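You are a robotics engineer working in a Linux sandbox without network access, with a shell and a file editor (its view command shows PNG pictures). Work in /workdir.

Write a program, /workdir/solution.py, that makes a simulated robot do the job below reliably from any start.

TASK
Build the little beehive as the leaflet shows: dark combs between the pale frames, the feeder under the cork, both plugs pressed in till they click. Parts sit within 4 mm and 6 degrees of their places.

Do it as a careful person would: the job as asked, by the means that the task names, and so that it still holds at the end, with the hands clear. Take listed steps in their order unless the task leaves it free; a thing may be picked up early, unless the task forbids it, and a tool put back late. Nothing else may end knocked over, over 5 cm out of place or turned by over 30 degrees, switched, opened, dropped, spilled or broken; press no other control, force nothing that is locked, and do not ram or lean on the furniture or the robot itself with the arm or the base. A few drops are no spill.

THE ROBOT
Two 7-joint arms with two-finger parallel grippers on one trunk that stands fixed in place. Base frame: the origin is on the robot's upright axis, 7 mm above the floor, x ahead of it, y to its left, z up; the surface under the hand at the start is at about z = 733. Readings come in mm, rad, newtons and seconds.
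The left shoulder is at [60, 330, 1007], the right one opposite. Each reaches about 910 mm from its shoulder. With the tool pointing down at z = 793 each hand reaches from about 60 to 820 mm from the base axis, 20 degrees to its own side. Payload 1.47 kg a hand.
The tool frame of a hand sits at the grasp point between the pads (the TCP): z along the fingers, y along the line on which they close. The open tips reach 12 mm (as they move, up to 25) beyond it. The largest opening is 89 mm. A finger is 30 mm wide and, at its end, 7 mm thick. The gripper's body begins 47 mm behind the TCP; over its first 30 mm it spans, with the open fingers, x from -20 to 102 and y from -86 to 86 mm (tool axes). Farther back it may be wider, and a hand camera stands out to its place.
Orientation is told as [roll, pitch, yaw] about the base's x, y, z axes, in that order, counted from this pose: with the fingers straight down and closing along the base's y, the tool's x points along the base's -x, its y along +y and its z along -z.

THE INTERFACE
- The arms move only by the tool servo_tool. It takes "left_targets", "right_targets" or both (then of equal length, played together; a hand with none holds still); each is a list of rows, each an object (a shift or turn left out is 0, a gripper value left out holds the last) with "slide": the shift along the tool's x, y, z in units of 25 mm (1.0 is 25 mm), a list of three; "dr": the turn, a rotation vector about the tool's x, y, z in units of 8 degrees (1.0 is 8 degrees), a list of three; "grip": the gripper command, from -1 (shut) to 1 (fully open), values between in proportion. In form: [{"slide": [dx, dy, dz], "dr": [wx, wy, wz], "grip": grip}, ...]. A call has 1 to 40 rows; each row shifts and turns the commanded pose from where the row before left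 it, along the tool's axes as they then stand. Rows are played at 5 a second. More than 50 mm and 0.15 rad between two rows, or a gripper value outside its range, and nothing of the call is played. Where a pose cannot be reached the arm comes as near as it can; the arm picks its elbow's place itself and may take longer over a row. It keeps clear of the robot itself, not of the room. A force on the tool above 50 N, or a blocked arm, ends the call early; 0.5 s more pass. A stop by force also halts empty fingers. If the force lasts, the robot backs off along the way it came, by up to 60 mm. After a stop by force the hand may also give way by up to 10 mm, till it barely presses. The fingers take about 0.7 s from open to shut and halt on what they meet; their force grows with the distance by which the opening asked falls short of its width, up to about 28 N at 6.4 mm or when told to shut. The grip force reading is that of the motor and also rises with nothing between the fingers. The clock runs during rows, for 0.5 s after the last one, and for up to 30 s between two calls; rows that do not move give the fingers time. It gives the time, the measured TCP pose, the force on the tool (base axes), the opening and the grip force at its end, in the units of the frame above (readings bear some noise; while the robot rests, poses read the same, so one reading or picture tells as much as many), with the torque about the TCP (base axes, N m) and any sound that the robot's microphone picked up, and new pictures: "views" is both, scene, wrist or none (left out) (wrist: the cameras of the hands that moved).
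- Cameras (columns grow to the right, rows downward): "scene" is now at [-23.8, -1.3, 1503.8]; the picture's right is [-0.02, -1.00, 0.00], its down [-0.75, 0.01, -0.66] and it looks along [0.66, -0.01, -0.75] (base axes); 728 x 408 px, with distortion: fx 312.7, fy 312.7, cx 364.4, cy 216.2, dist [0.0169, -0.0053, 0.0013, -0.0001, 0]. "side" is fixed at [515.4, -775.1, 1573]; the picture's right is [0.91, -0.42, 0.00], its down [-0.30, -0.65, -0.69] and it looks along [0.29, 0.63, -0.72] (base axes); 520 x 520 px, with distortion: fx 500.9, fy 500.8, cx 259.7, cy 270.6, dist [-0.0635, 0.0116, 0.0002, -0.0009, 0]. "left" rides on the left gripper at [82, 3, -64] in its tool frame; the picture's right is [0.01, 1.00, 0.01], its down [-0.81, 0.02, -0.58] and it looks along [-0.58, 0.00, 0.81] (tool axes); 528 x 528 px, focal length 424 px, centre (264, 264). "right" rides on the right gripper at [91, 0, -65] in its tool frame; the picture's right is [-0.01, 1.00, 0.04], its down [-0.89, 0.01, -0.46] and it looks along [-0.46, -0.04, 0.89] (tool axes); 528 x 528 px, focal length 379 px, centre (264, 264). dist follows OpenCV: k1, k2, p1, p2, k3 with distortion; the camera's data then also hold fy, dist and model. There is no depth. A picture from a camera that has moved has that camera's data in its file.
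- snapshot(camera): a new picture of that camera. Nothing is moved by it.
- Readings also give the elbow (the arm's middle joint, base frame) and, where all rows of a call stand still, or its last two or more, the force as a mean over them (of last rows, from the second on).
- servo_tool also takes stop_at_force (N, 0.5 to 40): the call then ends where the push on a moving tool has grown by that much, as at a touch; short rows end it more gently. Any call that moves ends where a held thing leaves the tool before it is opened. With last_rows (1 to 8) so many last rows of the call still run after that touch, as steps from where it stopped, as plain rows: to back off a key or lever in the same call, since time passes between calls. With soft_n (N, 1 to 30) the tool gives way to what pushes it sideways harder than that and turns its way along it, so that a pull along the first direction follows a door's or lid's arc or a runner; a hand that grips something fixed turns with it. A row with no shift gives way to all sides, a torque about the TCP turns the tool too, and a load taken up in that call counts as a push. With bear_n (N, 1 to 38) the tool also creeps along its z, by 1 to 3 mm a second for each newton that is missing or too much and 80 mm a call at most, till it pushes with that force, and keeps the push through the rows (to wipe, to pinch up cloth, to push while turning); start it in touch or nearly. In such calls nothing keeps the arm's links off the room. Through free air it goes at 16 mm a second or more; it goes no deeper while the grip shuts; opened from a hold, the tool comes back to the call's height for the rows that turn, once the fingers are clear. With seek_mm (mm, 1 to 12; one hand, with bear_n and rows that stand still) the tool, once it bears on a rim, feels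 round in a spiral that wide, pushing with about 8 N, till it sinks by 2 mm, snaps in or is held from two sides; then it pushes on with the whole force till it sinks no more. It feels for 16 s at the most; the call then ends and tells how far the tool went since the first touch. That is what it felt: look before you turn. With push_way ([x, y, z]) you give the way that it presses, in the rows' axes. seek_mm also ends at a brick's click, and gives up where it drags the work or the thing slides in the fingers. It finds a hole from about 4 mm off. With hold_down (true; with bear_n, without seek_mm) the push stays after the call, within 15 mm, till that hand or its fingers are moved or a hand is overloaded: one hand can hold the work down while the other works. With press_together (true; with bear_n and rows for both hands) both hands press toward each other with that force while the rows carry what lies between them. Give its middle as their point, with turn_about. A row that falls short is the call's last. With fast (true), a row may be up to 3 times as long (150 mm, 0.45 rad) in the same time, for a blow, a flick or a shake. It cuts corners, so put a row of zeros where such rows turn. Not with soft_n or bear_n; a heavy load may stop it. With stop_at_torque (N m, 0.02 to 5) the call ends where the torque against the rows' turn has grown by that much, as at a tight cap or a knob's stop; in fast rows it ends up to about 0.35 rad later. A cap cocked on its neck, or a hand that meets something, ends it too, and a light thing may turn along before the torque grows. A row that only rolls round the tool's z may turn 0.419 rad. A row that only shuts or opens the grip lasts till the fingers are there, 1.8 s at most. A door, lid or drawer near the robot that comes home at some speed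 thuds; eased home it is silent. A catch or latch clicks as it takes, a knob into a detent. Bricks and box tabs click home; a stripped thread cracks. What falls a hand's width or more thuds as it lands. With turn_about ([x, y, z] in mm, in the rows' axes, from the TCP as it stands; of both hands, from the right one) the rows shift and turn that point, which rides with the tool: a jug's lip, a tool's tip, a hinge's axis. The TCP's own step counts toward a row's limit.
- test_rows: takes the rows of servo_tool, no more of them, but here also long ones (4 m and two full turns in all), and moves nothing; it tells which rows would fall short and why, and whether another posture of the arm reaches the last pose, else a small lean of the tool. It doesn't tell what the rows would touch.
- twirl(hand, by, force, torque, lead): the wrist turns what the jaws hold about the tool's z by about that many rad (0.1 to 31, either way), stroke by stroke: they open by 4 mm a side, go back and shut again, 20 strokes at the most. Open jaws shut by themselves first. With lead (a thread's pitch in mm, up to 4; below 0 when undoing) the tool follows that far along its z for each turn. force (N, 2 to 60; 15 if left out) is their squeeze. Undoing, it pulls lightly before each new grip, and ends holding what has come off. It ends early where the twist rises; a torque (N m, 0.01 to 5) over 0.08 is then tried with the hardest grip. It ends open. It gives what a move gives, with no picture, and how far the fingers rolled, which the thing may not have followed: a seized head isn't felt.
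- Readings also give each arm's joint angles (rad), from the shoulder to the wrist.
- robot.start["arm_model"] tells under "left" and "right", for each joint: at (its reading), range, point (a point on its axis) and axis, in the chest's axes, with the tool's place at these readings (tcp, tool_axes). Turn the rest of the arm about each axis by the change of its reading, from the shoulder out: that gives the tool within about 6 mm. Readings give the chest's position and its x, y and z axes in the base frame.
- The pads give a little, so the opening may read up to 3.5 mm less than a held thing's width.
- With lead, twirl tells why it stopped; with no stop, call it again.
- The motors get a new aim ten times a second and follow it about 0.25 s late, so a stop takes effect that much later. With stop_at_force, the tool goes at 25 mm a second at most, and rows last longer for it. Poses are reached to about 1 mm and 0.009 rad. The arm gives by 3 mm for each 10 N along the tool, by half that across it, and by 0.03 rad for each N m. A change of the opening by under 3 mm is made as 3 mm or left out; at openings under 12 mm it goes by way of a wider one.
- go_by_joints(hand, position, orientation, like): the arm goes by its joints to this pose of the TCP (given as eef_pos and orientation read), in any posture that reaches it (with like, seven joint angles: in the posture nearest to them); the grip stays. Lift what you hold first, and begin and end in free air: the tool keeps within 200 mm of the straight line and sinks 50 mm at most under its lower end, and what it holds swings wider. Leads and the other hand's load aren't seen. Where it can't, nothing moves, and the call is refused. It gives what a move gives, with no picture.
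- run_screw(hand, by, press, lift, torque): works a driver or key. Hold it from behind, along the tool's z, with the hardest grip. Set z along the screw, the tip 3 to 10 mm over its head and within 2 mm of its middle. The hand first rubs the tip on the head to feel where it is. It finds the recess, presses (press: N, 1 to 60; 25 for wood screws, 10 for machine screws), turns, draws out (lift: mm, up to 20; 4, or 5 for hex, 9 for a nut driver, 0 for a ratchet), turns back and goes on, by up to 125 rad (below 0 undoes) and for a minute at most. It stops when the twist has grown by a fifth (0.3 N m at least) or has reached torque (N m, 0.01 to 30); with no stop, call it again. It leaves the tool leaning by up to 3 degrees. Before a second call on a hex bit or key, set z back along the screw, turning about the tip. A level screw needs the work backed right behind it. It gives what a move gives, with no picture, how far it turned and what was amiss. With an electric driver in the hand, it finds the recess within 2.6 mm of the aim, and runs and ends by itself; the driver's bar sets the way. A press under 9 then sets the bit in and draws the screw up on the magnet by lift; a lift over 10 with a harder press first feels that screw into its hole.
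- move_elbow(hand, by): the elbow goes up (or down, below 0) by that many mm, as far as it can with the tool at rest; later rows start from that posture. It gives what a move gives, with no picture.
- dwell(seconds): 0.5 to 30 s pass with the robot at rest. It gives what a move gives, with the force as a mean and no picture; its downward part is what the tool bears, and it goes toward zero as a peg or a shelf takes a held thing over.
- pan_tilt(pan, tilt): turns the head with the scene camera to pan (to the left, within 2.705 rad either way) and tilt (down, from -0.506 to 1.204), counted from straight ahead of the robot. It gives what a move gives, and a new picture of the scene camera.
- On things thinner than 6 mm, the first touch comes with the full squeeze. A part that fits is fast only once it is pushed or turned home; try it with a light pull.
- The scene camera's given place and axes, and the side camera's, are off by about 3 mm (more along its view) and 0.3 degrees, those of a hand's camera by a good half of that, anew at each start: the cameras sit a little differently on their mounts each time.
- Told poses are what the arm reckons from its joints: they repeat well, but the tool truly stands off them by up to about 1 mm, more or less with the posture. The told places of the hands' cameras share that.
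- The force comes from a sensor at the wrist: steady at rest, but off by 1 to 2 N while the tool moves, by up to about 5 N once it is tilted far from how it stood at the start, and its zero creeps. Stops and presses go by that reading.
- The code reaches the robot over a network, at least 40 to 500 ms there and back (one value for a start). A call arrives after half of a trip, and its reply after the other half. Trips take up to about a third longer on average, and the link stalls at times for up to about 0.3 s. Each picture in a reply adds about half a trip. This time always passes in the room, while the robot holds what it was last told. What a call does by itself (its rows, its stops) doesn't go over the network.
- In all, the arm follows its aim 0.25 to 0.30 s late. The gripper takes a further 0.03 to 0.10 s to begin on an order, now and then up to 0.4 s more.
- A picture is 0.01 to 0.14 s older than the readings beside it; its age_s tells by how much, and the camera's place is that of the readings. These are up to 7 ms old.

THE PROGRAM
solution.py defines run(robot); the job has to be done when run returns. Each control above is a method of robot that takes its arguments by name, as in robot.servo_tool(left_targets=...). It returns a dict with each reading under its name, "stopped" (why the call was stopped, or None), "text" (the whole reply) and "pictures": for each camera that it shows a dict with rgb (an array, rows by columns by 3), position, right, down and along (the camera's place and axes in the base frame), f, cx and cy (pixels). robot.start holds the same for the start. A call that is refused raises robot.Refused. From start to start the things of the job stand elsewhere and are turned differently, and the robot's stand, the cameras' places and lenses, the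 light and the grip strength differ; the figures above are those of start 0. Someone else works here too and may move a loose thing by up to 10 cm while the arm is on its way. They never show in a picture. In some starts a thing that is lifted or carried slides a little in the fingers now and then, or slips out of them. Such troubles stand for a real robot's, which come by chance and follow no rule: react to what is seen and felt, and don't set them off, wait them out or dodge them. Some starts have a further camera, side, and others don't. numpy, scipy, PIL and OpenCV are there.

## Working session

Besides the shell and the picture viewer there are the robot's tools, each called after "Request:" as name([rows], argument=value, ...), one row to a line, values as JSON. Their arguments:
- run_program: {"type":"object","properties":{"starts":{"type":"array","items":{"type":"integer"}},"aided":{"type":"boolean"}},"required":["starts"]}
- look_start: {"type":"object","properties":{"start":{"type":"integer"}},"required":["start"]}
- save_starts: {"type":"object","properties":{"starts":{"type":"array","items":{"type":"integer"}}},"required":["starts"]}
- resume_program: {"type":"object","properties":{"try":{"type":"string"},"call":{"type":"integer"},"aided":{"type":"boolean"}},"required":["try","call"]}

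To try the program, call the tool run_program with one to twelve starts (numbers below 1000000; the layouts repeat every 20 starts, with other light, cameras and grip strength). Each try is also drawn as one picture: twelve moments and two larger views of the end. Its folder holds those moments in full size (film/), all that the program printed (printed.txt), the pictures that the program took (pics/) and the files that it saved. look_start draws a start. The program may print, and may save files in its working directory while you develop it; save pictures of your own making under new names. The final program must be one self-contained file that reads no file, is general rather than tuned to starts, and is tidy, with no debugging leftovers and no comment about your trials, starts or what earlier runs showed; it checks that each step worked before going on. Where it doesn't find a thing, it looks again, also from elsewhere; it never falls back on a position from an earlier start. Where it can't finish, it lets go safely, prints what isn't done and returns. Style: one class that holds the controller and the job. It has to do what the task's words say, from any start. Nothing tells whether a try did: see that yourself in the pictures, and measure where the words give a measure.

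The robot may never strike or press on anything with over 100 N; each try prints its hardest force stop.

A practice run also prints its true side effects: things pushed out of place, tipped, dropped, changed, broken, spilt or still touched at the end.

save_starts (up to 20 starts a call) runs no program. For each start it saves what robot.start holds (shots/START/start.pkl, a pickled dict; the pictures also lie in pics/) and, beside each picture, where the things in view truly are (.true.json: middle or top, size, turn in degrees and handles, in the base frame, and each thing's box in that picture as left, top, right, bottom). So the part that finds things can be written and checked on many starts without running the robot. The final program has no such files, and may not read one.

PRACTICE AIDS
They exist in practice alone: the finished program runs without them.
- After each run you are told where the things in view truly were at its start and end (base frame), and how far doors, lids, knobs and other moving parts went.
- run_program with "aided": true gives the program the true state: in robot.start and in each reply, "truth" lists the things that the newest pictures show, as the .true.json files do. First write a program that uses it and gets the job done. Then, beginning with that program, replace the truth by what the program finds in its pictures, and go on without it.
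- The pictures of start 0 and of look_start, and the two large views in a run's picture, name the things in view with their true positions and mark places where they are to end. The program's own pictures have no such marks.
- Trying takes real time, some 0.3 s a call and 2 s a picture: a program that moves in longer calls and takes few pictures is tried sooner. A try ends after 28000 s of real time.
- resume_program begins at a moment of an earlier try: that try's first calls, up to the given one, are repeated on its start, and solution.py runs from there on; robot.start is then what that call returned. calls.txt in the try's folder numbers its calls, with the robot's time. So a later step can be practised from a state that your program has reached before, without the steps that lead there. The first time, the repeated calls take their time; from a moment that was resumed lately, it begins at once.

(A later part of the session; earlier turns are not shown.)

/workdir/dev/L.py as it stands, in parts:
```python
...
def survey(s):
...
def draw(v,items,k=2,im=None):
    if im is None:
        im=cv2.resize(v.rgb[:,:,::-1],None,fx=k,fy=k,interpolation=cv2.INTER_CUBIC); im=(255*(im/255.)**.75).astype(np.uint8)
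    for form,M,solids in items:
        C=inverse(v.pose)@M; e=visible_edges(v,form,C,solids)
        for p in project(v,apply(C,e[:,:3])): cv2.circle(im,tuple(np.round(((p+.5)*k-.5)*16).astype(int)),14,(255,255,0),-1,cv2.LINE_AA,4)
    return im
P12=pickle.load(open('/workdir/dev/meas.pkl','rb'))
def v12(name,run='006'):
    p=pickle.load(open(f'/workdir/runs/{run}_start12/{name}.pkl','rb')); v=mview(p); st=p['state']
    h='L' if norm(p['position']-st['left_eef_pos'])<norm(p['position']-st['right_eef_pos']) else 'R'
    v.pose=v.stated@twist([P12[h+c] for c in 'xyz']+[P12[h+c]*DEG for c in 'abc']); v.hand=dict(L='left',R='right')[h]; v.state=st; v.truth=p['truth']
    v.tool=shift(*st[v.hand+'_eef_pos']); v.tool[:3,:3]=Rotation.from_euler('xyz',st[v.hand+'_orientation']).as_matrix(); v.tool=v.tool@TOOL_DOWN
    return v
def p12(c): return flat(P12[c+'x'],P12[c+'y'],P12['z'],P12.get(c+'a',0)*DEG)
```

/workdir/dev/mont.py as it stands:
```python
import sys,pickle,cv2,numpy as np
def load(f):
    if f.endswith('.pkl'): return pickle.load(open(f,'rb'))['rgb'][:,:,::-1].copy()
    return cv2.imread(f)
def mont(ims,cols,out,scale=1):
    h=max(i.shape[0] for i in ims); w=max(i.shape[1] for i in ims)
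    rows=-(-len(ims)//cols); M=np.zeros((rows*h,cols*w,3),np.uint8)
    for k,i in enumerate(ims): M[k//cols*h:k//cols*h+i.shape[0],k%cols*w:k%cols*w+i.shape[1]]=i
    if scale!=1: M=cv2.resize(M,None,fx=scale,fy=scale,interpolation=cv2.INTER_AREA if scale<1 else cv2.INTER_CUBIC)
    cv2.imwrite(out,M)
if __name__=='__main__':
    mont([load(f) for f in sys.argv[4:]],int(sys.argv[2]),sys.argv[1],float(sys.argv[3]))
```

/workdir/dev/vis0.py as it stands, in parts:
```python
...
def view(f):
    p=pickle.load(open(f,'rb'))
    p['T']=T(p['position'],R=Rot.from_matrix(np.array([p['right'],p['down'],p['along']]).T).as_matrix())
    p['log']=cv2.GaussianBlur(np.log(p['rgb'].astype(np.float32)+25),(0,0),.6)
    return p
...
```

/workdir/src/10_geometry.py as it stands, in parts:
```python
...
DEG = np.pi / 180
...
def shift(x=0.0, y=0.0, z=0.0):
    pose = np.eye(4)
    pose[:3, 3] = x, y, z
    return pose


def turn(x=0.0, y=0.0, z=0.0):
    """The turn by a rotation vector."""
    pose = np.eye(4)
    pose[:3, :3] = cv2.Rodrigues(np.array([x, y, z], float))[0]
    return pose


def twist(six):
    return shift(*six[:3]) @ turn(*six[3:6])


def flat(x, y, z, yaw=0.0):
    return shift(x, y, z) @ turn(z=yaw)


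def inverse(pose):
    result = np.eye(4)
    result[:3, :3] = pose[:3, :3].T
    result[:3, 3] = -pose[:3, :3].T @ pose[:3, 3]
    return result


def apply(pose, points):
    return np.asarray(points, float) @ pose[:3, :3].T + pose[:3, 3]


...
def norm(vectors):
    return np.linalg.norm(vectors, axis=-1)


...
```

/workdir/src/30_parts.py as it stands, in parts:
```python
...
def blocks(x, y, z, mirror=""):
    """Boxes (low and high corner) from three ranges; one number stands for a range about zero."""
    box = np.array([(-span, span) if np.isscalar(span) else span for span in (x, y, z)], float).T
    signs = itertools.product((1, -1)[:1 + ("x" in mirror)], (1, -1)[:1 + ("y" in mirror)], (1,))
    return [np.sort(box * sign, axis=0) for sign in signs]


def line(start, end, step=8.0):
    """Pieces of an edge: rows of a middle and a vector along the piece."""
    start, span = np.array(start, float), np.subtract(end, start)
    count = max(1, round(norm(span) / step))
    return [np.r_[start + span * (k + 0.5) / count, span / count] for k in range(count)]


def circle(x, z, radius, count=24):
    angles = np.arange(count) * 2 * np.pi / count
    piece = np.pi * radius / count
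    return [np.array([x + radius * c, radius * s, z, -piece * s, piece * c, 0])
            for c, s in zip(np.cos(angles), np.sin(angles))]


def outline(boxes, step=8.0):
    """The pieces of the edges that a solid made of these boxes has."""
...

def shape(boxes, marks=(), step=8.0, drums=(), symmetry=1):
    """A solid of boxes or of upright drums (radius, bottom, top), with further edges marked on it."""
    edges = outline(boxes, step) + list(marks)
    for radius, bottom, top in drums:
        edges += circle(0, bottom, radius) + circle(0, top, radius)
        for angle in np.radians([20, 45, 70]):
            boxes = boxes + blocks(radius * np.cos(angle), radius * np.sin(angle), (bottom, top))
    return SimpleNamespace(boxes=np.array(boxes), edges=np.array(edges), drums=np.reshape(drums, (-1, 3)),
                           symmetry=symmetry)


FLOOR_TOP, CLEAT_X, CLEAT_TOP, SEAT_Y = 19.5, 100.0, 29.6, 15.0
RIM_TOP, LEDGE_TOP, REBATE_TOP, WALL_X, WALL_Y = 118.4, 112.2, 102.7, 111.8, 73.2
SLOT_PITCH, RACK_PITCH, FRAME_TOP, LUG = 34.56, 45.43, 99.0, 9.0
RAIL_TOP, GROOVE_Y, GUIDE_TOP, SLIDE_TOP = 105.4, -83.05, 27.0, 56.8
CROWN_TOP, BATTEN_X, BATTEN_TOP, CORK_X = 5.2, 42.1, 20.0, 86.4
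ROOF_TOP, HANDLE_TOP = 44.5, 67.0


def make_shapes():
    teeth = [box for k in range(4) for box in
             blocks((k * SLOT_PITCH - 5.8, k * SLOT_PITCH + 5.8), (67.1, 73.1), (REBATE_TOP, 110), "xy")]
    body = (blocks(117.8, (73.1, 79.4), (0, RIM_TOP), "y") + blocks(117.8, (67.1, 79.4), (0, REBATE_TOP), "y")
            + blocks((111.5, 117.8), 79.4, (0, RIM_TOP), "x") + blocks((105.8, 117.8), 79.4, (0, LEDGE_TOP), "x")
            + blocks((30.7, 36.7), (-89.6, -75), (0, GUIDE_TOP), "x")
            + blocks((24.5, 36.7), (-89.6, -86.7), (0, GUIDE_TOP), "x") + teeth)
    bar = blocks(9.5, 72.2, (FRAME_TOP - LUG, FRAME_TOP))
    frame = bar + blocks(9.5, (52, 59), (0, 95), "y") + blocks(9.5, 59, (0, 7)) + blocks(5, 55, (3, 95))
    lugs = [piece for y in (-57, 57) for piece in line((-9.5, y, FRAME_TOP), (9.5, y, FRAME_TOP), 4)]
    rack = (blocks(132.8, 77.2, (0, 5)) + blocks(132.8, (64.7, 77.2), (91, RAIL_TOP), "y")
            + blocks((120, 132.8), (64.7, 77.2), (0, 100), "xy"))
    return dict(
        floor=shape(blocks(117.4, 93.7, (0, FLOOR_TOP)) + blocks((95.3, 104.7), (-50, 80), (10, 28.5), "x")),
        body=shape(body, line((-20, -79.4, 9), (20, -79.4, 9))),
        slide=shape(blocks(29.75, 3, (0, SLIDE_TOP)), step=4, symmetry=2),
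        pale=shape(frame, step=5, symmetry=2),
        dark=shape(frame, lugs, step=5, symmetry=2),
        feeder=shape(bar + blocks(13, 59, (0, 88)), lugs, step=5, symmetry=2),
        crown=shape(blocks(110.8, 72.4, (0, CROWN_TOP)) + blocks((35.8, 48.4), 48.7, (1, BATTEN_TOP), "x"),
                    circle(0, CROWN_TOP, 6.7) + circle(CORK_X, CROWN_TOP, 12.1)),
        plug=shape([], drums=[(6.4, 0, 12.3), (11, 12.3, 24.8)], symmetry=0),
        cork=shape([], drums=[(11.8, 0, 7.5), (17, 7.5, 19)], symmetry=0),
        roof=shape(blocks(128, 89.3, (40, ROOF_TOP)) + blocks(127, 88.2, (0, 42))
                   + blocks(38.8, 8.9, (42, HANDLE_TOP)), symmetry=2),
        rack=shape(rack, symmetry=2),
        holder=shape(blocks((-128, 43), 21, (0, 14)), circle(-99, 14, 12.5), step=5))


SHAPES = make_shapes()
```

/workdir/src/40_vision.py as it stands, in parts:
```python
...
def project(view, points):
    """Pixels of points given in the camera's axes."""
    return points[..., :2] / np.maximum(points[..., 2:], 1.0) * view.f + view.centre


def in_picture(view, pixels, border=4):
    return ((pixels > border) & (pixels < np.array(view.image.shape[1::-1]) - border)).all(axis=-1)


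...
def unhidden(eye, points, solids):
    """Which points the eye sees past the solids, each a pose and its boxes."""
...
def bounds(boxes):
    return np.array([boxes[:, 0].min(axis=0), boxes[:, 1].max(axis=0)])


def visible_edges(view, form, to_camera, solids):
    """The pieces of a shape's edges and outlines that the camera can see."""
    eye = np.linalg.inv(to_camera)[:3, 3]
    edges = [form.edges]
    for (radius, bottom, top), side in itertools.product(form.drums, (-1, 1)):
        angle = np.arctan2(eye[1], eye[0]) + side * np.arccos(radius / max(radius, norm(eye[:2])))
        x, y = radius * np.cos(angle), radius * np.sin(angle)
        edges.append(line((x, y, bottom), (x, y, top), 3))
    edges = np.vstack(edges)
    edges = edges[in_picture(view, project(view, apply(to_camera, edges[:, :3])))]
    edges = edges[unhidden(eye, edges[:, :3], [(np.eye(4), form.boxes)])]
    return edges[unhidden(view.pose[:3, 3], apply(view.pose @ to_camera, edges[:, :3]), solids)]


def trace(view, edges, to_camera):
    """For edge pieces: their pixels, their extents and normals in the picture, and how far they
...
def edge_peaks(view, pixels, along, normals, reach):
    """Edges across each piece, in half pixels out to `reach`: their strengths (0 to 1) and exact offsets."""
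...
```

View /workdir/v/a.png

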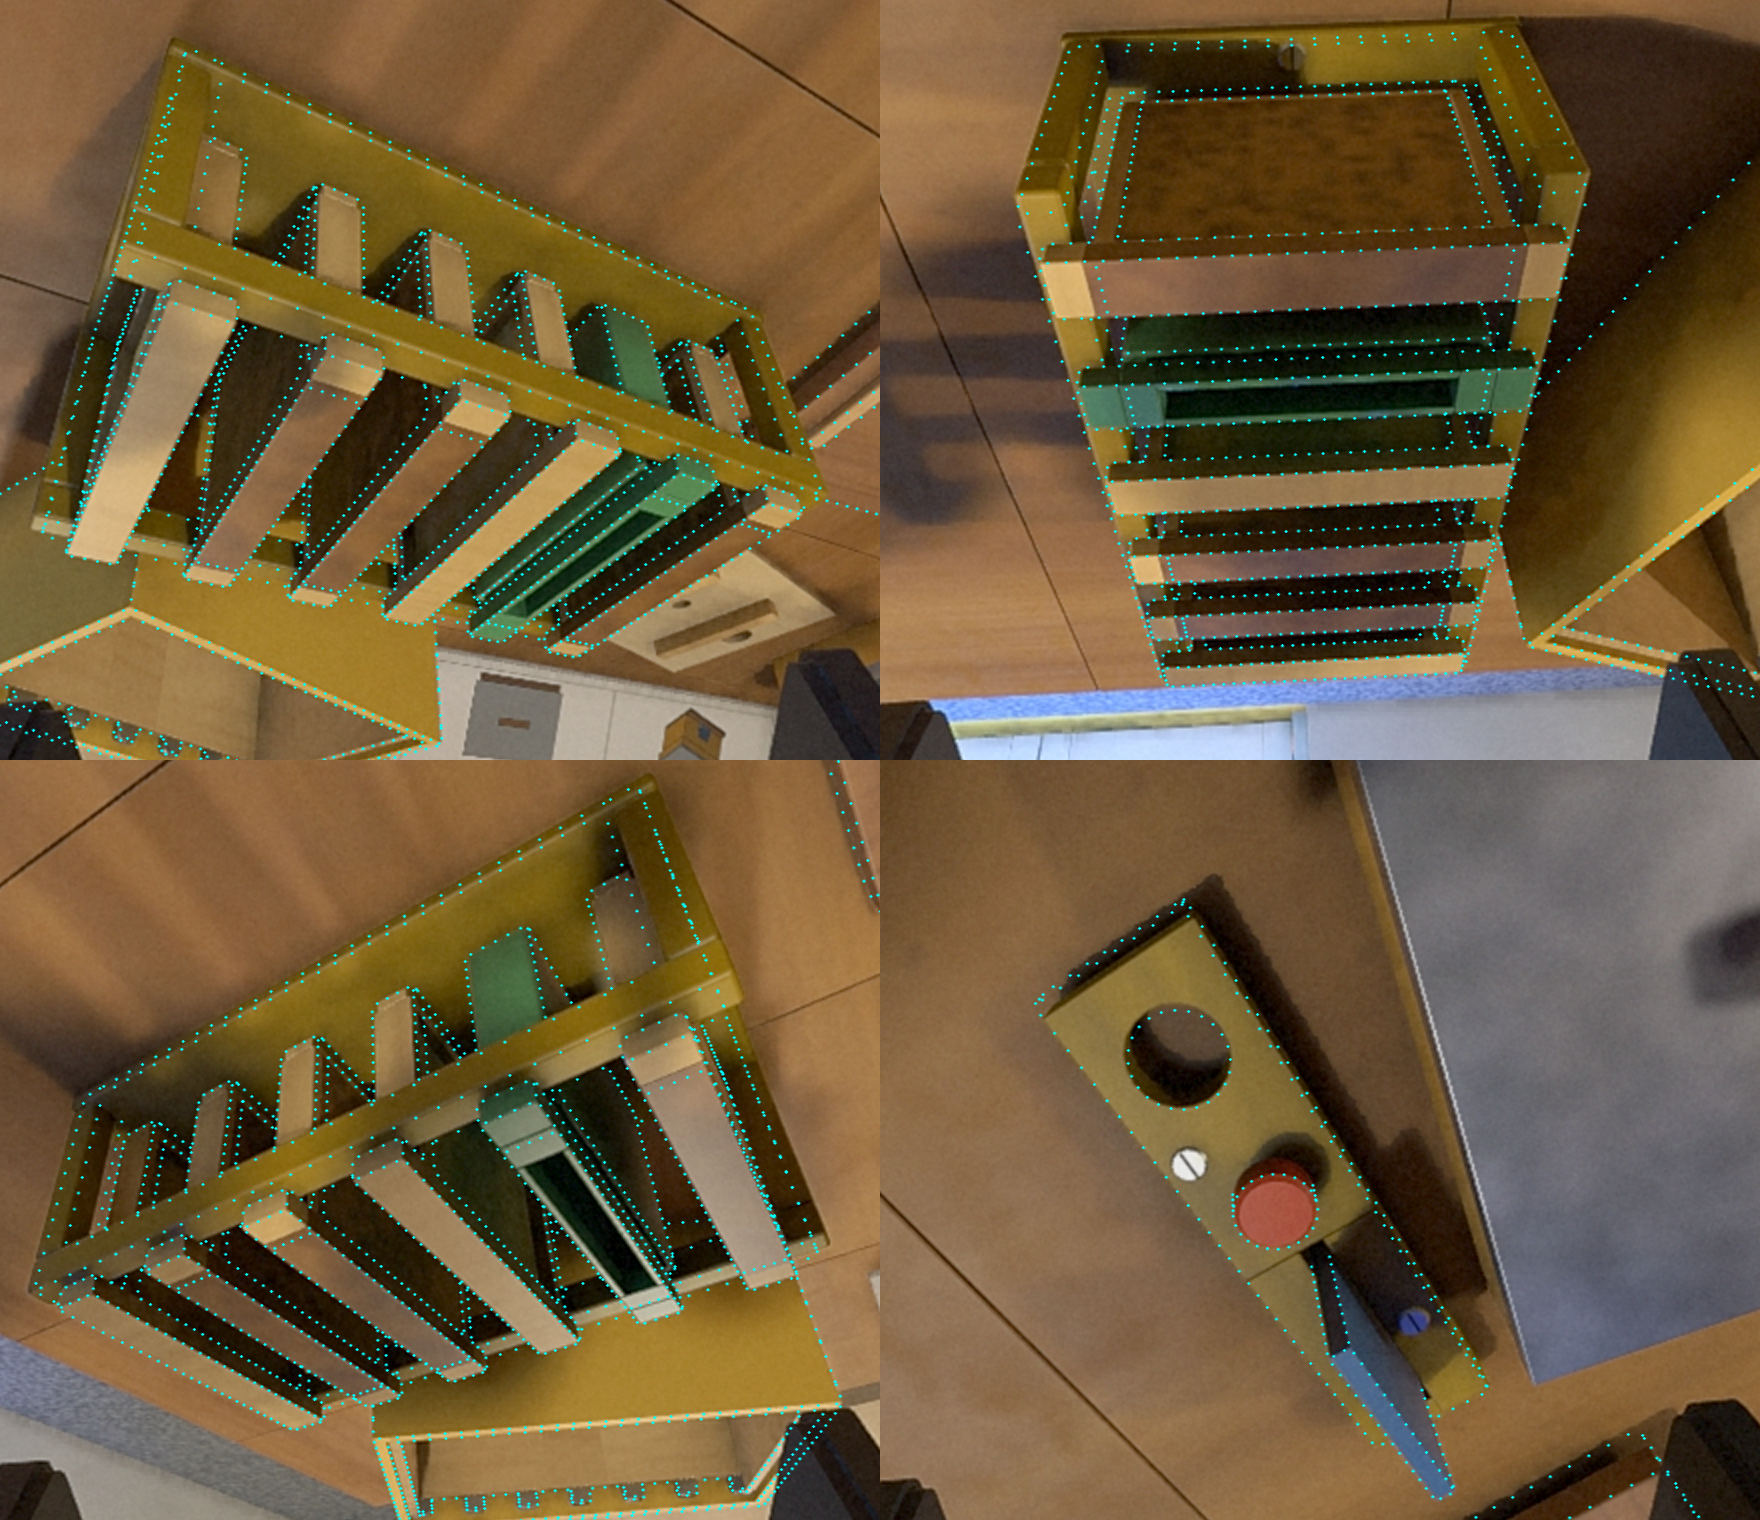

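```bash
cd /workdir && cat >> dev/L.py <<'E'
def tune(name,obs,rng=4,absax=(0,1)):
    """obs: (view, form, M, solids). scans each distinct coordinate."""
    E=[];S=[];O=[];J=[]; R=int(rng*3)+3
    for v,f,M,sol in obs:
        C=inverse(v.pose)@M; e=visible_edges(v,f,C,sol)
        if len(e)<3: continue
        *w,sl=trace(v,e,C); s,o=edge_peaks(v,*w,R); E.append(e);S.append(s*np.minimum(1,norm(w[1])/6)[:,None]);O.append(o);J.append(sl.reshape(-1,3,4)[:,:,3]@C[:3,:3])
    E,S,O,J=map(np.vstack,(E,S,O,J)); straight=(abs(E[:,3:])>1e-6).sum(1)==1
    groups=[]
    if len(f.drums):
        r=norm(E[:,:2])
        for val in np.unique(r.round(2)): groups.append(('r',val,(abs(r-val)<.01)*(J[:,:2]*E[:,:2]).sum(1)/r))
    for a in range(3):
        if len(f.drums) and a<2: continue
        c=(abs(E[:,a]) if a in absax else E[:,a]).round(2); ok=(straight|(a==2))&(abs(E[:,3+a])<1e-6)
        for val in np.unique(c[ok]):
            m=ok&(c==val)
            if m.sum()>25: groups.append(('xyz'[a],val,m*J[:,a]*(np.sign(E[:,a]) if a in absax else 1)))
    d=np.zeros(len(groups)); q=d.copy(); G=np.array([g[2] for g in groups]); ds=np.arange(-rng,rng+.01,.1)
    for it in range(3):
        for k in range(len(G)):
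            m=G[k]!=0; base=(d@G-d[k]*G[k])[m]; Sm,Om=S[m],O[m]
            sc=[(Sm/(1+(Om-(base+x*G[k][m])[:,None])**2)**2).max(1).mean()-.002*abs(x) for x in ds]; d[k]=ds[np.argmax(sc)]; q[k]=max(sc)
    print(name,'; '.join(f'{g[0]} {g[1]}->{g[1]+x:.1f} ({qq:.2f})' for g,x,qq in zip(groups,d,q)))
def refit(views,form,M,sig,solids=(),**kw):
    sig=np.array(sig,float); sig[3:]*=DEG; c=shift(*bounds(form.boxes).mean(0))
    pose=lambda x: M@c@twist(x*sig)@inverse(c)
    r=fit([(v,form,list(solids)) for v in views],lambda x:[inverse(v.pose)@pose(x) for v in views],6,**kw)
    return pose(r.values),r
E
python3 - <<'E'
import re
s=open('/workdir/src/30_parts.py').read()
s=s.replace("""blocks(132.8, 77.2, (0, 5)) + blocks(132.8, (64.7, 77.2), (91, RAIL_TOP), "y")
            + blocks((120, 132.8), (64.7, 77.2), (0, 100), "xy"))""","""blocks(141, 79, (0, 5)) + blocks(141, (64.7, 77.2), (91, RAIL_TOP), "y")
            + blocks((124, 141), (64.7, 77.2), (0, 100), "xy"))""")
s=s.replace('blocks(9.5, (52, 59), (0, 95), "y") + blocks(9.5, 59, (0, 7))','blocks(8, (52, 59), (0, 95), "y") + blocks(8, 59, (0, 7))').replace("(-128, 43)","(-123, 43)")
open('/workdir/src/30_parts.py','w').write(s)
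E
cat > dev/t.py <<'E'
from L import *
vs=[v12(f.split('/')[-1][:-4]) for f in sorted(glob.glob('/workdir/runs/006_start12/*.pkl')) if 'grip' not in f]
K=p12('k'); items=[['rack',K]]+[[k,K@shift((i-2.5)*RACK_PITCH,0,114.4-99)] for i,k in enumerate('dark feeder pale dark dark pale'.split())]
items+=[['body',p12('b')],['holder',p12('s')],['slide',p12('s')],['plug',p12('p')],['floor',p12('f')],['crown',p12('c')],['roof',p12('r')]]
sol=lambda M:[(N,SHAPES[g].boxes) for g,N in items if N is not M]
for it in items:
    t0=time.time();M,r=refit(vs,SHAPES[it[0]],it[1],(1,1,0,0,0,.3),sol(it[1]),reaches=(3,3)); print(it[0],r.values,round(r.quality,2),round(time.time()-t0,1)); it[1]=M
for k in SHAPES:
    if k!='cork': tune(k,[(v,SHAPES[k],M,sol(M)) for g,M in items if g==k for v in vs],absax=dict(floor=(0,),holder=(1,)).get(k,(0,1)))
E
cd dev && python3 t.py
```

```text
rack [0.12 0.12 0.   0.   0.   0.24] 0.45 0.1
dark [-0.1   0.11  0.    0.    0.    0.08] 0.54 0.1
feeder [-0.05  0.02  0.    0.    0.    0.15] 0.59 0.1
pale [-0.06 -0.04  0.    0.    0.   -0.02] 0.64 0.1
dark [ 0.13 -0.13  0.    0.    0.   -0.14] 0.56 0.1
dark [ 0.09  0.14  0.    0.    0.   -0.03] 0.58 0.1
pale [ 0.12 -0.01  0.    0.    0.    0.08] 0.62 0.1
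body [-0.05 -0.03  0.    0.    0.    0.04] 0.64 0.1
holder [-0.34  0.49  0.    0.    0.    0.24] 0.45 0.1
slide [-0.01  0.03  0.    0.    0.    0.05] 0.69 0.1
plug [0.12 0.03 0.   0.   0.   0.  ] 0.68 0.1
floor [-0.14 -0.03  0.    0.    0.   -0.17] 0.47 0.1
crown [-0.01  0.12  0.    0.    0.    0.1 ] 0.61 0.1
roof [ 0.01 -0.04  0.    0.    0.   -0.03] 0.59 0.1
floor x 95.3->95.3 (0.63); x 104.7->104.6 (0.64); x 117.4->116.9 (0.56); y -93.7->-93.7 (0.46); y -50.0->-49.4 (0.47); y 80.0->80.0 (0.40); y 93.7->93.7 (0.54); z 0.0->-1.1 (0.42); z 19.5->19.6 (0.59); z 28.5->27.3 (0.65)
body x 5.8->5.5 (0.39); x 28.76->27.7 (0.39); x 40.36->40.1 (0.39); x 63.32->62.4 (0.40); x 74.92->74.6 (0.46); x 97.88->97.2 (0.44); x 105.8->105.8 (0.67); x 111.5->111.8 (0.62); x 117.8->117.7 (0.59); y 67.1->67.1 (0.61); y 73.1->73.1 (0.69); y 79.4->79.4 (0.66); z 0.0->-0.4 (0.67); z 102.7->101.7 (0.59); z 110.0->112.1 (0.50); z 112.2->112.1 (0.65); z 118.4->118.1 (0.68)
slide x 29.75->29.7 (0.41); y 3.0->3.0 (0.52); z 56.8->56.6 (0.65)
pale x 8.0->8.0 (0.39); x 9.5->9.4 (0.67); y 52.0->53.7 (0.33); y 59.0->59.3 (0.37); y 72.2->72.3 (0.53); z 0.0->3.8 (0.42); z 7.0->8.6 (0.50); z 90.0->89.9 (0.63); z 99.0->98.9 (0.70)
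dark x 8.0->8.1 (0.42); x 9.5->9.5 (0.58); y 52.0->54.1 (0.35); y 57.0->60.8 (0.52); y 59.0->59.2 (0.40); y 72.2->72.3 (0.49); z 0.0->4.0 (0.41); z 7.0->6.0 (0.55); z 90.0->89.8 (0.50); z 99.0->98.9 (0.61)
feeder x 9.5->9.5 (0.59); x 13.0->12.6 (0.53); y 57.0->58.8 (0.50); y 59.0->59.0 (0.39); y 72.2->72.3 (0.51); z 0.0->0.0 (0.67); z 88.0->86.9 (0.65); z 90.0->89.8 (0.50); z 99.0->99.0 (0.64)
crown x 6.7->6.9 (0.09); x 35.8->38.7 (0.61); x 48.4->50.2 (0.65); x 110.8->110.9 (0.67); y 6.7->6.7 (0.09); y 12.1->12.0 (0.19); y 48.7->49.1 (0.58); y 72.4->72.3 (0.67); z 0.0->4.0 (0.63); z 5.2->5.0 (0.51); z 20.0->18.8 (0.62)
plug r 11.0->10.9 (0.26); z 24.8->24.5 (0.25)
roof x 38.8->41.9 (0.39); x 127.0->126.8 (0.59); x 128.0->127.9 (0.69); y 8.9->8.5 (0.65); y 88.2->88.2 (0.63); y 89.3->89.2 (0.70); z 0.0->-0.3 (0.65); z 40.0->44.0 (0.66); z 44.5->44.3 (0.72); z 67.0->65.2 (0.66)
rack x 124.0->122.8 (0.50); x 141.0->138.4 (0.58); y 64.7->64.8 (0.57); y 77.2->76.9 (0.59); y 79.0->79.1 (0.56); z 0.0->0.4 (0.67); z 5.0->1.0 (0.57); z 91.0->89.0 (0.62); z 105.4->103.5 (0.62)
holder x -123.0->-124.2 (0.58); x 43.0->43.9 (0.53); y 21.0->21.4 (0.51); z 0.0->-1.2 (0.56); z 14.0->13.1 (0.47)
```

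```bash
cd /workdir && python3 - <<'E'
s=open('/workdir/src/30_parts.py').read()
s=s.replace("""blocks(141, 79, (0, 5)) + blocks(141, (64.7, 77.2), (91, RAIL_TOP), "y")
            + blocks((124, 141), (64.7, 77.2), (0, 100), "xy"))""","""blocks(140.5, 79, (0, 5)) + blocks(138.4, (64.8, 77), (89, 103.5), "y")
            + blocks((122.8, 138.4), (64.8, 77), (0, 100), "xy"))""")
s=s.replace('blocks(8, (52, 59), (0, 95), "y") + blocks(8, 59, (0, 7))','blocks(8, (53.9, 59.1), (0, 95), "y") + blocks(8, 59.1, (0, 6))').replace("(-123, 43), 21, (0, 14)), circle(-99, 14","(-124.3, 43.6), 21.4, (0, 13.2)), circle(-99, 13.2").replace("(-57, 57)","(-59, 59)")
s=s.replace("(k * SLOT_PITCH - 5.8, k * SLOT_PITCH + 5.8), (67.1, 73.1), (REBATE_TOP, 110)","(k * SLOT_PITCH - 6, k * SLOT_PITCH + 6), (67.1, 74), (100, 112)").replace("34.56","34.3").replace("102.7","102.0").replace("(10, 28.5)","(10, 27.3)").replace("117.4, 93.7","117.0, 93.7").replace("(111.5, 117.8)","(111.7, 117.8)").replace("118.4","118.2")
s=s.replace("blocks(38.8, 8.9, (42, HANDLE_TOP))","blocks(39.5, 8.6, (42, 65.2))")
open('/workdir/src/30_parts.py','w').write(s)
E
cat > dev/t.py <<'E'
from L import *
ck=[t for t in v12('cork0').truth if 'cork' in t['name']][0]; print(ck)
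vs=[v12(f'cork{i}') for i in range(3)]
C,r=refit(vs,SHAPES['cork'],flat(*ck['centre'][:2],P12['z']),(3,3,0,0,0,0)); print(C[:3,3],r.quality)
items=[(SHAPES[k],M) for k,M in [['body',p12('b')],['crown',p12('c')],['roof',p12('r')],['cork',C],['floor',p12('f')]]]
items=[(f,M,[(N,g.boxes) for g,N in items if N is not M]) for f,M in items]
def crop(n,P,k=3):
    v=v12(n); im=draw(v,items,k); c=project(v,apply(inverse(v.pose),P))*k
    return cv2.getRectSubPix(im,(560,480),tuple(c))
mont([crop('crown1',apply(p12('c'),[42,0,0])),crop('crown2',apply(p12('c'),[42,0,0])),crop('crown3',apply(p12('c'),[42,0,0])),crop('roof1',apply(p12('r'),[0,0,50])),crop('roof2',apply(p12('r'),[0,0,50])),crop('floor1',apply(p12('f'),[100,15,20])),crop('cork0',C[:3,3],4),crop('cork1',C[:3,3],4),crop('cork2',C[:3,3],4)],3,'/workdir/v/a.png')
E
cd dev && python3 t.py
```

```text
{'name': 'cork bung', 'centre': [377.0, 166.0, 741.0], 'size': [34.0, 34.0, 19.0], 'yaw': -55.0, 'tilt': 0, 'foot_top_z': [732.0, 751.0]}
[375.94 166.51 732.33] 0.45571837983545094
```

View /workdir/v/a.png

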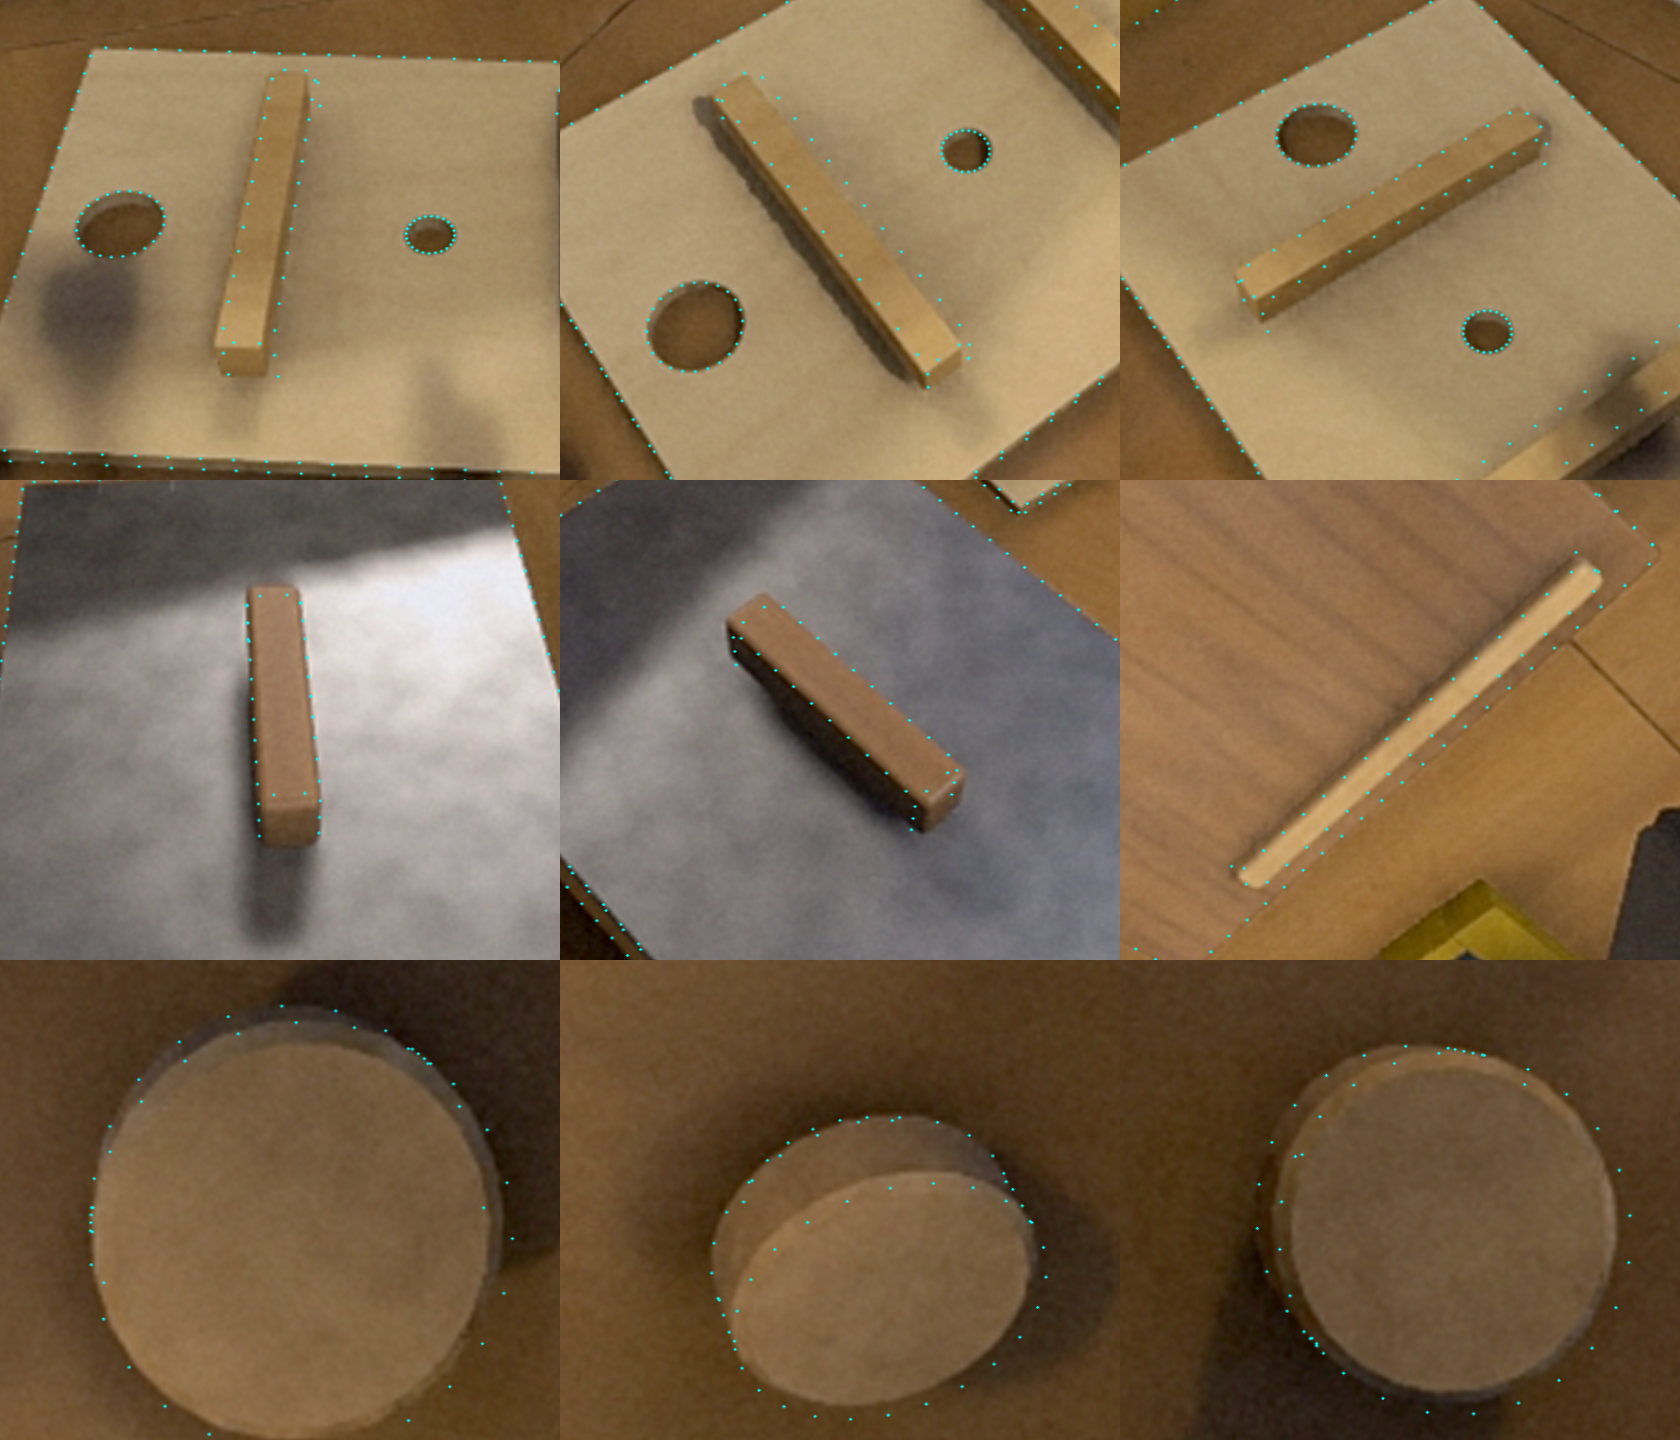

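```bash
cd /workdir && python3 - <<'E'
s=open('/workdir/src/30_parts.py').read()
s=s.replace("blocks(39.5, 8.6, (42, 65.2))","blocks(42.3, 8.6, (42, 66))").replace("blocks((35.8, 48.4), 48.7,","blocks((38.7, 50.2), 49.1,").replace("5.2, 42.1, 20.0, 86.4","5.1, 44.5, 19.5, 86.4")
a=s.index("def shape("); b=s.index("FLOOR_TOP, CLEAT_X")
s=s[:a]+'''def shape(boxes, marks=(), step=8.0, drums=(), symmetry=1):
    """A solid of boxes or of upright drums (radius and height of both ends), with further edges marked on it."""
    edges = outline(boxes, step) + list(marks)
    for (wide, bottom), (narrow, top) in drums:
        for angle in np.radians([15, 35, 55, 75]):
            boxes = boxes + blocks(*min(wide, narrow) * np.array([np.cos(angle), np.sin(angle)]), (bottom, top))
    return SimpleNamespace(boxes=np.array(boxes), edges=np.reshape(edges, (-1, 6)),
                           drums=np.reshape(drums, (-1, 2, 2)), symmetry=symmetry)


def edges_from(form, eye):
    """The pieces of a shape's edges and outlines that face an eye, which is given in the shape's axes."""
    edges = [form.edges]
    for drum in form.drums:
        (wide, bottom), (narrow, top) = drum
        level = wide + (narrow - wide) * (eye[2] - bottom) / (top - bottom)
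        for (radius, z), faces in zip(drum, (eye[2] < bottom, eye[2] > top)):
            ring = np.array(circle(0, z, radius, 36))
            edges.append(ring[faces | (ring[:, :2] @ eye[:2] > level * radius)])
        for side in (-1, 1) if norm(eye[:2]) > abs(level) else ():
            around = turn(z=np.arctan2(eye[1], eye[0]) + side * np.arccos(level / norm(eye[:2])))
            edges.append(line(*apply(around, np.insert(drum, 1, 0, axis=1)), 3))
    edges = np.vstack(edges)
    return edges[unhidden(eye, edges[:, :3], [(np.eye(4), form.boxes)])]


'''+s[b:]
s=s.replace("drums=[(6.4, 0, 12.3), (11, 12.3, 24.8)]","drums=[((6.4, 0), (6.4, 12.3)), ((11, 12.3), (10.9, 24.6))]").replace("drums=[(11.8, 0, 7.5), (17, 7.5, 19)]","drums=[((11.8, 0), (11.8, 7.5)), ((17, 7.5), (15.3, 19))]")
open('/workdir/src/30_parts.py','w').write(s)
s=open('/workdir/src/40_vision.py').read()
a=s.index("    eye = np.linalg.inv(to_camera)"); b=s.index("    return edges[unhidden(view.pose")
s=s[:a]+'''    edges = edges_from(form, np.linalg.inv(to_camera)[:3, 3])
    edges = edges[in_picture(view, project(view, apply(to_camera, edges[:, :3])))]
'''+s[b:]
open('/workdir/src/40_vision.py','w').write(s)
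E
cat > dev/t.py <<'E'
from L import *
import vis0
vs=[v12(f'cork{i}') for i in range(5)]
C,r=refit(vs,SHAPES['cork'],flat(377,166,P12['z']),(3,3,0,0,0,0)); print(C[:3,3],r.quality,r.support/r.pieces)
tune('cork',[(v,SHAPES['cork'],C,[]) for v in vs],2)
vs=[v12(f'hold{i}') for i in range(6)]
P,r=refit(vs,SHAPES['plug'],p12('p'),(3,3,0,0,0,0)); print(P[:3,3],r.quality,r.support/r.pieces)
tune('plug',[(v,SHAPES['plug'],P,[]) for v in vs],2)
vs=[v12(f'{n}{i}') for i in range(4) for n in ('roof','crown')]
tune('crown',[(v,SHAPES['crown'],p12('c'),[]) for v in vs],2);tune('roof',[(v,SHAPES['roof'],p12('r'),[]) for v in vs],2)
ims=[]
for n in ('cork0','cork1','cork2','red0','red1','red2'):
    v=v12(n,'007'); t=[t for t in v.truth if n[:3] in t['name']][0]; f=SHAPES['cork' if n[0]=='c' else 'plug']
    M,r=refit([v],f,flat(*t['centre'][:2],t['foot_top_z'][0]),(2,2,1,2,2,0)); print(n,r.values,r.quality)
    im=draw(v,[(f,M,[])],3); ims.append(cv2.getRectSubPix(im,(400,400),tuple(3*project(v,apply(inverse(v.pose),t['centre'])))))
mont(ims,3,'/workdir/v/a.png')
st,vs,tr=survey(52)
ims=[]
for v in (vs[3],vs[5],vs[11]):
    d=dict(T=v.pose,f=v.f,cx=264,cy=264,rgb=v.rgb); ims.append(v.rgb[:,:,::-1])
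mont(ims,3,'/workdir/v/b.png')
E
cd dev && python3 t.py
```

```text
[376.16 166.62 732.33] 0.4579731818467749 [0.38 0.46 0.48 0.61 0.4 ]
cork r 11.8->11.2 (0.15); r 15.3->15.5 (0.27); r 15.51->16.7 (0.50); r 15.94->16.9 (0.38); r 16.36->17.1 (0.36); r 16.79->17.1 (0.31); r 17.0->17.1 (0.36); z 0.0->0.0 (0.15); z 7.5->7.4 (0.36); z 19.0->18.4 (0.27)
[596.93 337.31 732.33] 0.556026441723192 [0.54 0.53 0.73 0.6  0.58 0.49]
plug r 6.4->4.8 (0.08); r 10.9->10.9 (0.19); r 10.91->10.9 (0.20); r 10.94->10.9 (0.34); r 10.96->10.9 (0.35); r 10.99->10.4 (0.16); r 11.0->10.9 (0.15); z 0.0->0.0 (0.06); z 12.3->14.2 (0.15); z 24.6->24.5 (0.19)
crown x 38.7->38.8 (0.69); x 50.2->50.3 (0.71); x 110.8->110.9 (0.76); y 49.1->49.2 (0.65); y 72.4->72.4 (0.72); z 0.0->-0.1 (0.55); z 5.1->5.0 (0.61); z 19.5->18.7 (0.73)
roof x 42.3->43.9 (0.49); x 127.0->126.9 (0.58); x 128.0->128.0 (0.74); y 8.6->8.4 (0.70); y 88.2->88.3 (0.71); y 89.3->89.2 (0.72); z 0.0->0.0 (0.77); z 40.0->42.0 (0.56); z 44.5->44.3 (0.81); z 66.0->65.4 (0.82)
cork0 [-0.5   0.13 -0.12  0.18 -0.46  0.  ] 0.5260825660066515
cork1 [-0.59  0.32  0.12  0.1   0.12  0.  ] 0.5829624059586083
cork2 [-0.67 -0.16  0.09  1.97 -0.08  0.  ] 0.3829003564401333
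red0 [-0.07  0.7  -0.33 -0.15 -0.97  0.  ] 0.4947469381292006
red1 [ 0.06  1.4  -0.69 -0.21  0.34  0.  ] 0.5482022974237662
red2 [-0.29  0.76  0.95  0.69 -0.17  0.  ] 0.47325133421277255
```

View /workdir/v/a.png

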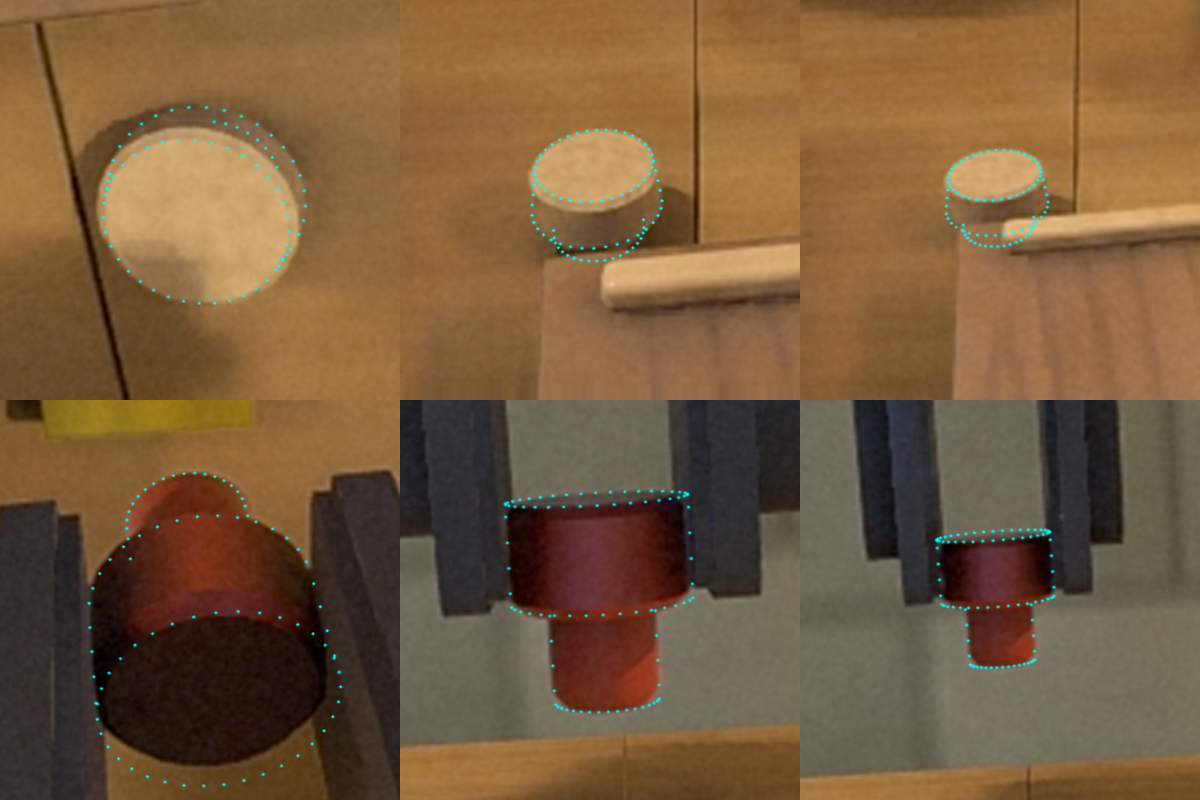

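View /workdir/v/b.png

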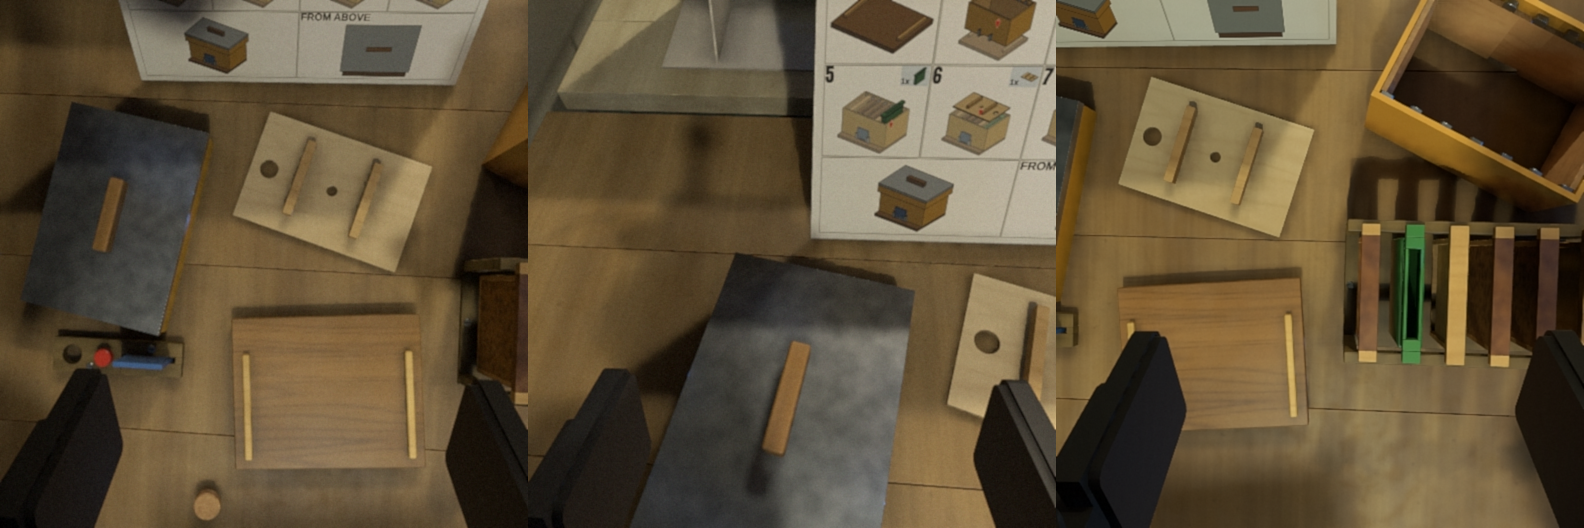

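```bash
cd /workdir && python3 - <<'E'
s=open('/workdir/src/30_parts.py').read()
a=s.index("def shape("); b=s.index("FLOOR_TOP, CLEAT_X")
s=s[:a]+'''def shape(boxes, marks=(), step=8.0, symmetry=1):
    """A solid of boxes, with further edges marked on it."""
    return SimpleNamespace(boxes=np.array(boxes), edges=np.array(outline(boxes, step) + list(marks)),
                           profile=(), symmetry=symmetry)


def turned(*profile):
    """A round solid, from the radius and height of its profile's corners."""
    boxes = [box for (wide, bottom), (narrow, top) in zip(profile, profile[1:]) if top > bottom + 3
             for angle in np.radians([15, 35, 55, 75])
             for box in blocks(*min(wide, narrow) * np.array([np.cos(angle), np.sin(angle)]), (bottom, top))]
    return SimpleNamespace(boxes=np.array(boxes), edges=np.zeros((0, 6)),
                           profile=np.array([(0, 0), *profile, (0, profile[-1][1])]), symmetry=0)


def edges_from(form, eye):
    """The pieces of a shape's edges and outlines that face an eye, which is given in the shape's axes."""
    edges = [form.edges]
    for before, here, after in zip(form.profile, form.profile[1:], form.profile[2:]):
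        ring = np.array(circle(0, here[1], here[0], 32))
        sight = np.c_[ring[:, :2] @ eye[:2] / here[0], np.full(len(ring), eye[2])] - here
        normals = np.array([here - before, after - here])[:, ::-1] * [1, -1]
        edges.append(ring[(sight @ normals.T > 0).any(axis=1)])
        if here[0] == after[0] < norm(eye[:2]):
            for side in (-1, 1):
                around = turn(z=np.arctan2(eye[1], eye[0]) + side * np.arccos(here[0] / norm(eye[:2])))
                edges.append(line(*apply(around, np.insert([here, after], 1, 0, axis=1)), 1.5))
    edges = np.vstack(edges)
    return edges[unhidden(eye, edges[:, :3], [(np.eye(4), form.boxes)])]


'''+s[b:]
s=s.replace("shape([], drums=[((6.4, 0), (6.4, 12.3)), ((11, 12.3), (10.9, 24.6))], symmetry=0)","turned((5.2, 0), (6.4, 1.5), (6.4, 12.3), (10.9, 12.3), (10.9, 23), (9.7, 24.6))").replace("shape([], drums=[((11.8, 0), (11.8, 7.5)), ((17, 7.5), (15.3, 19))], symmetry=0)","turned((10.6, 0), (11.8, 1.5), (11.8, 7.4), (17.1, 7.4), (17.1, 17), (15.6, 18.6))").replace("blocks(42.3, 8.6, (42, 66))","blocks(42.3, 8.5, (42, 65.4))").replace("44.5, 19.5, 86.4","44.5, 18.9, 86.4")
open('/workdir/src/30_parts.py','w').write(s)
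E
sed -i '/^st,vs,tr=survey/,$d' dev/t.py; cat >> dev/t.py <<'E'
st,vs,tr=survey(52)
def ray(v,u): d=v.pose[:3,:3]@np.r_[np.array(u)-v.centre,v.f]; return v.pose[:3,3],d/norm(d)
def tri(*a):
    A=0;b=0
    for v,u in a:
        o,d=ray(v,u); Q=np.eye(3)-np.outer(d,d); A=A+Q;b=b+Q@o
    return np.linalg.solve(A,b)
print(tri((vs[3],(141,80)),(vs[5],(811-528,238))), tri((vs[3],(452,85)),(vs[11],(1336-1056,45))), tri((vs[3],(300,10)),(vs[5],(1018-528,160))), tri((vs[3],(132,8)),(vs[5],(822-528,157))))
E
cd dev && python3 t.py | grep -v '^crown\|^roof'
```

```text
[376.12 166.52 732.33] 0.5378981728095272 [0.53 0.52 0.55 0.58 0.56]Traceback (most recent call last):
  File "/workdir/dev/t.py", line 5, in <module>
    tune('cork',[(v,SHAPES['cork'],C,[]) for v in vs],2)
    ~~~~^^^^^^^^^^^^^^^^^^^^^^^^^^^^^^^^^^^^^^^^^^^^^^^^
  File "/workdir/dev/L.py", line 45, in tune
    if len(f.drums):
           ^^^^^^^
AttributeError: 'types.SimpleNamespace' object has no attribute 'drums'
```

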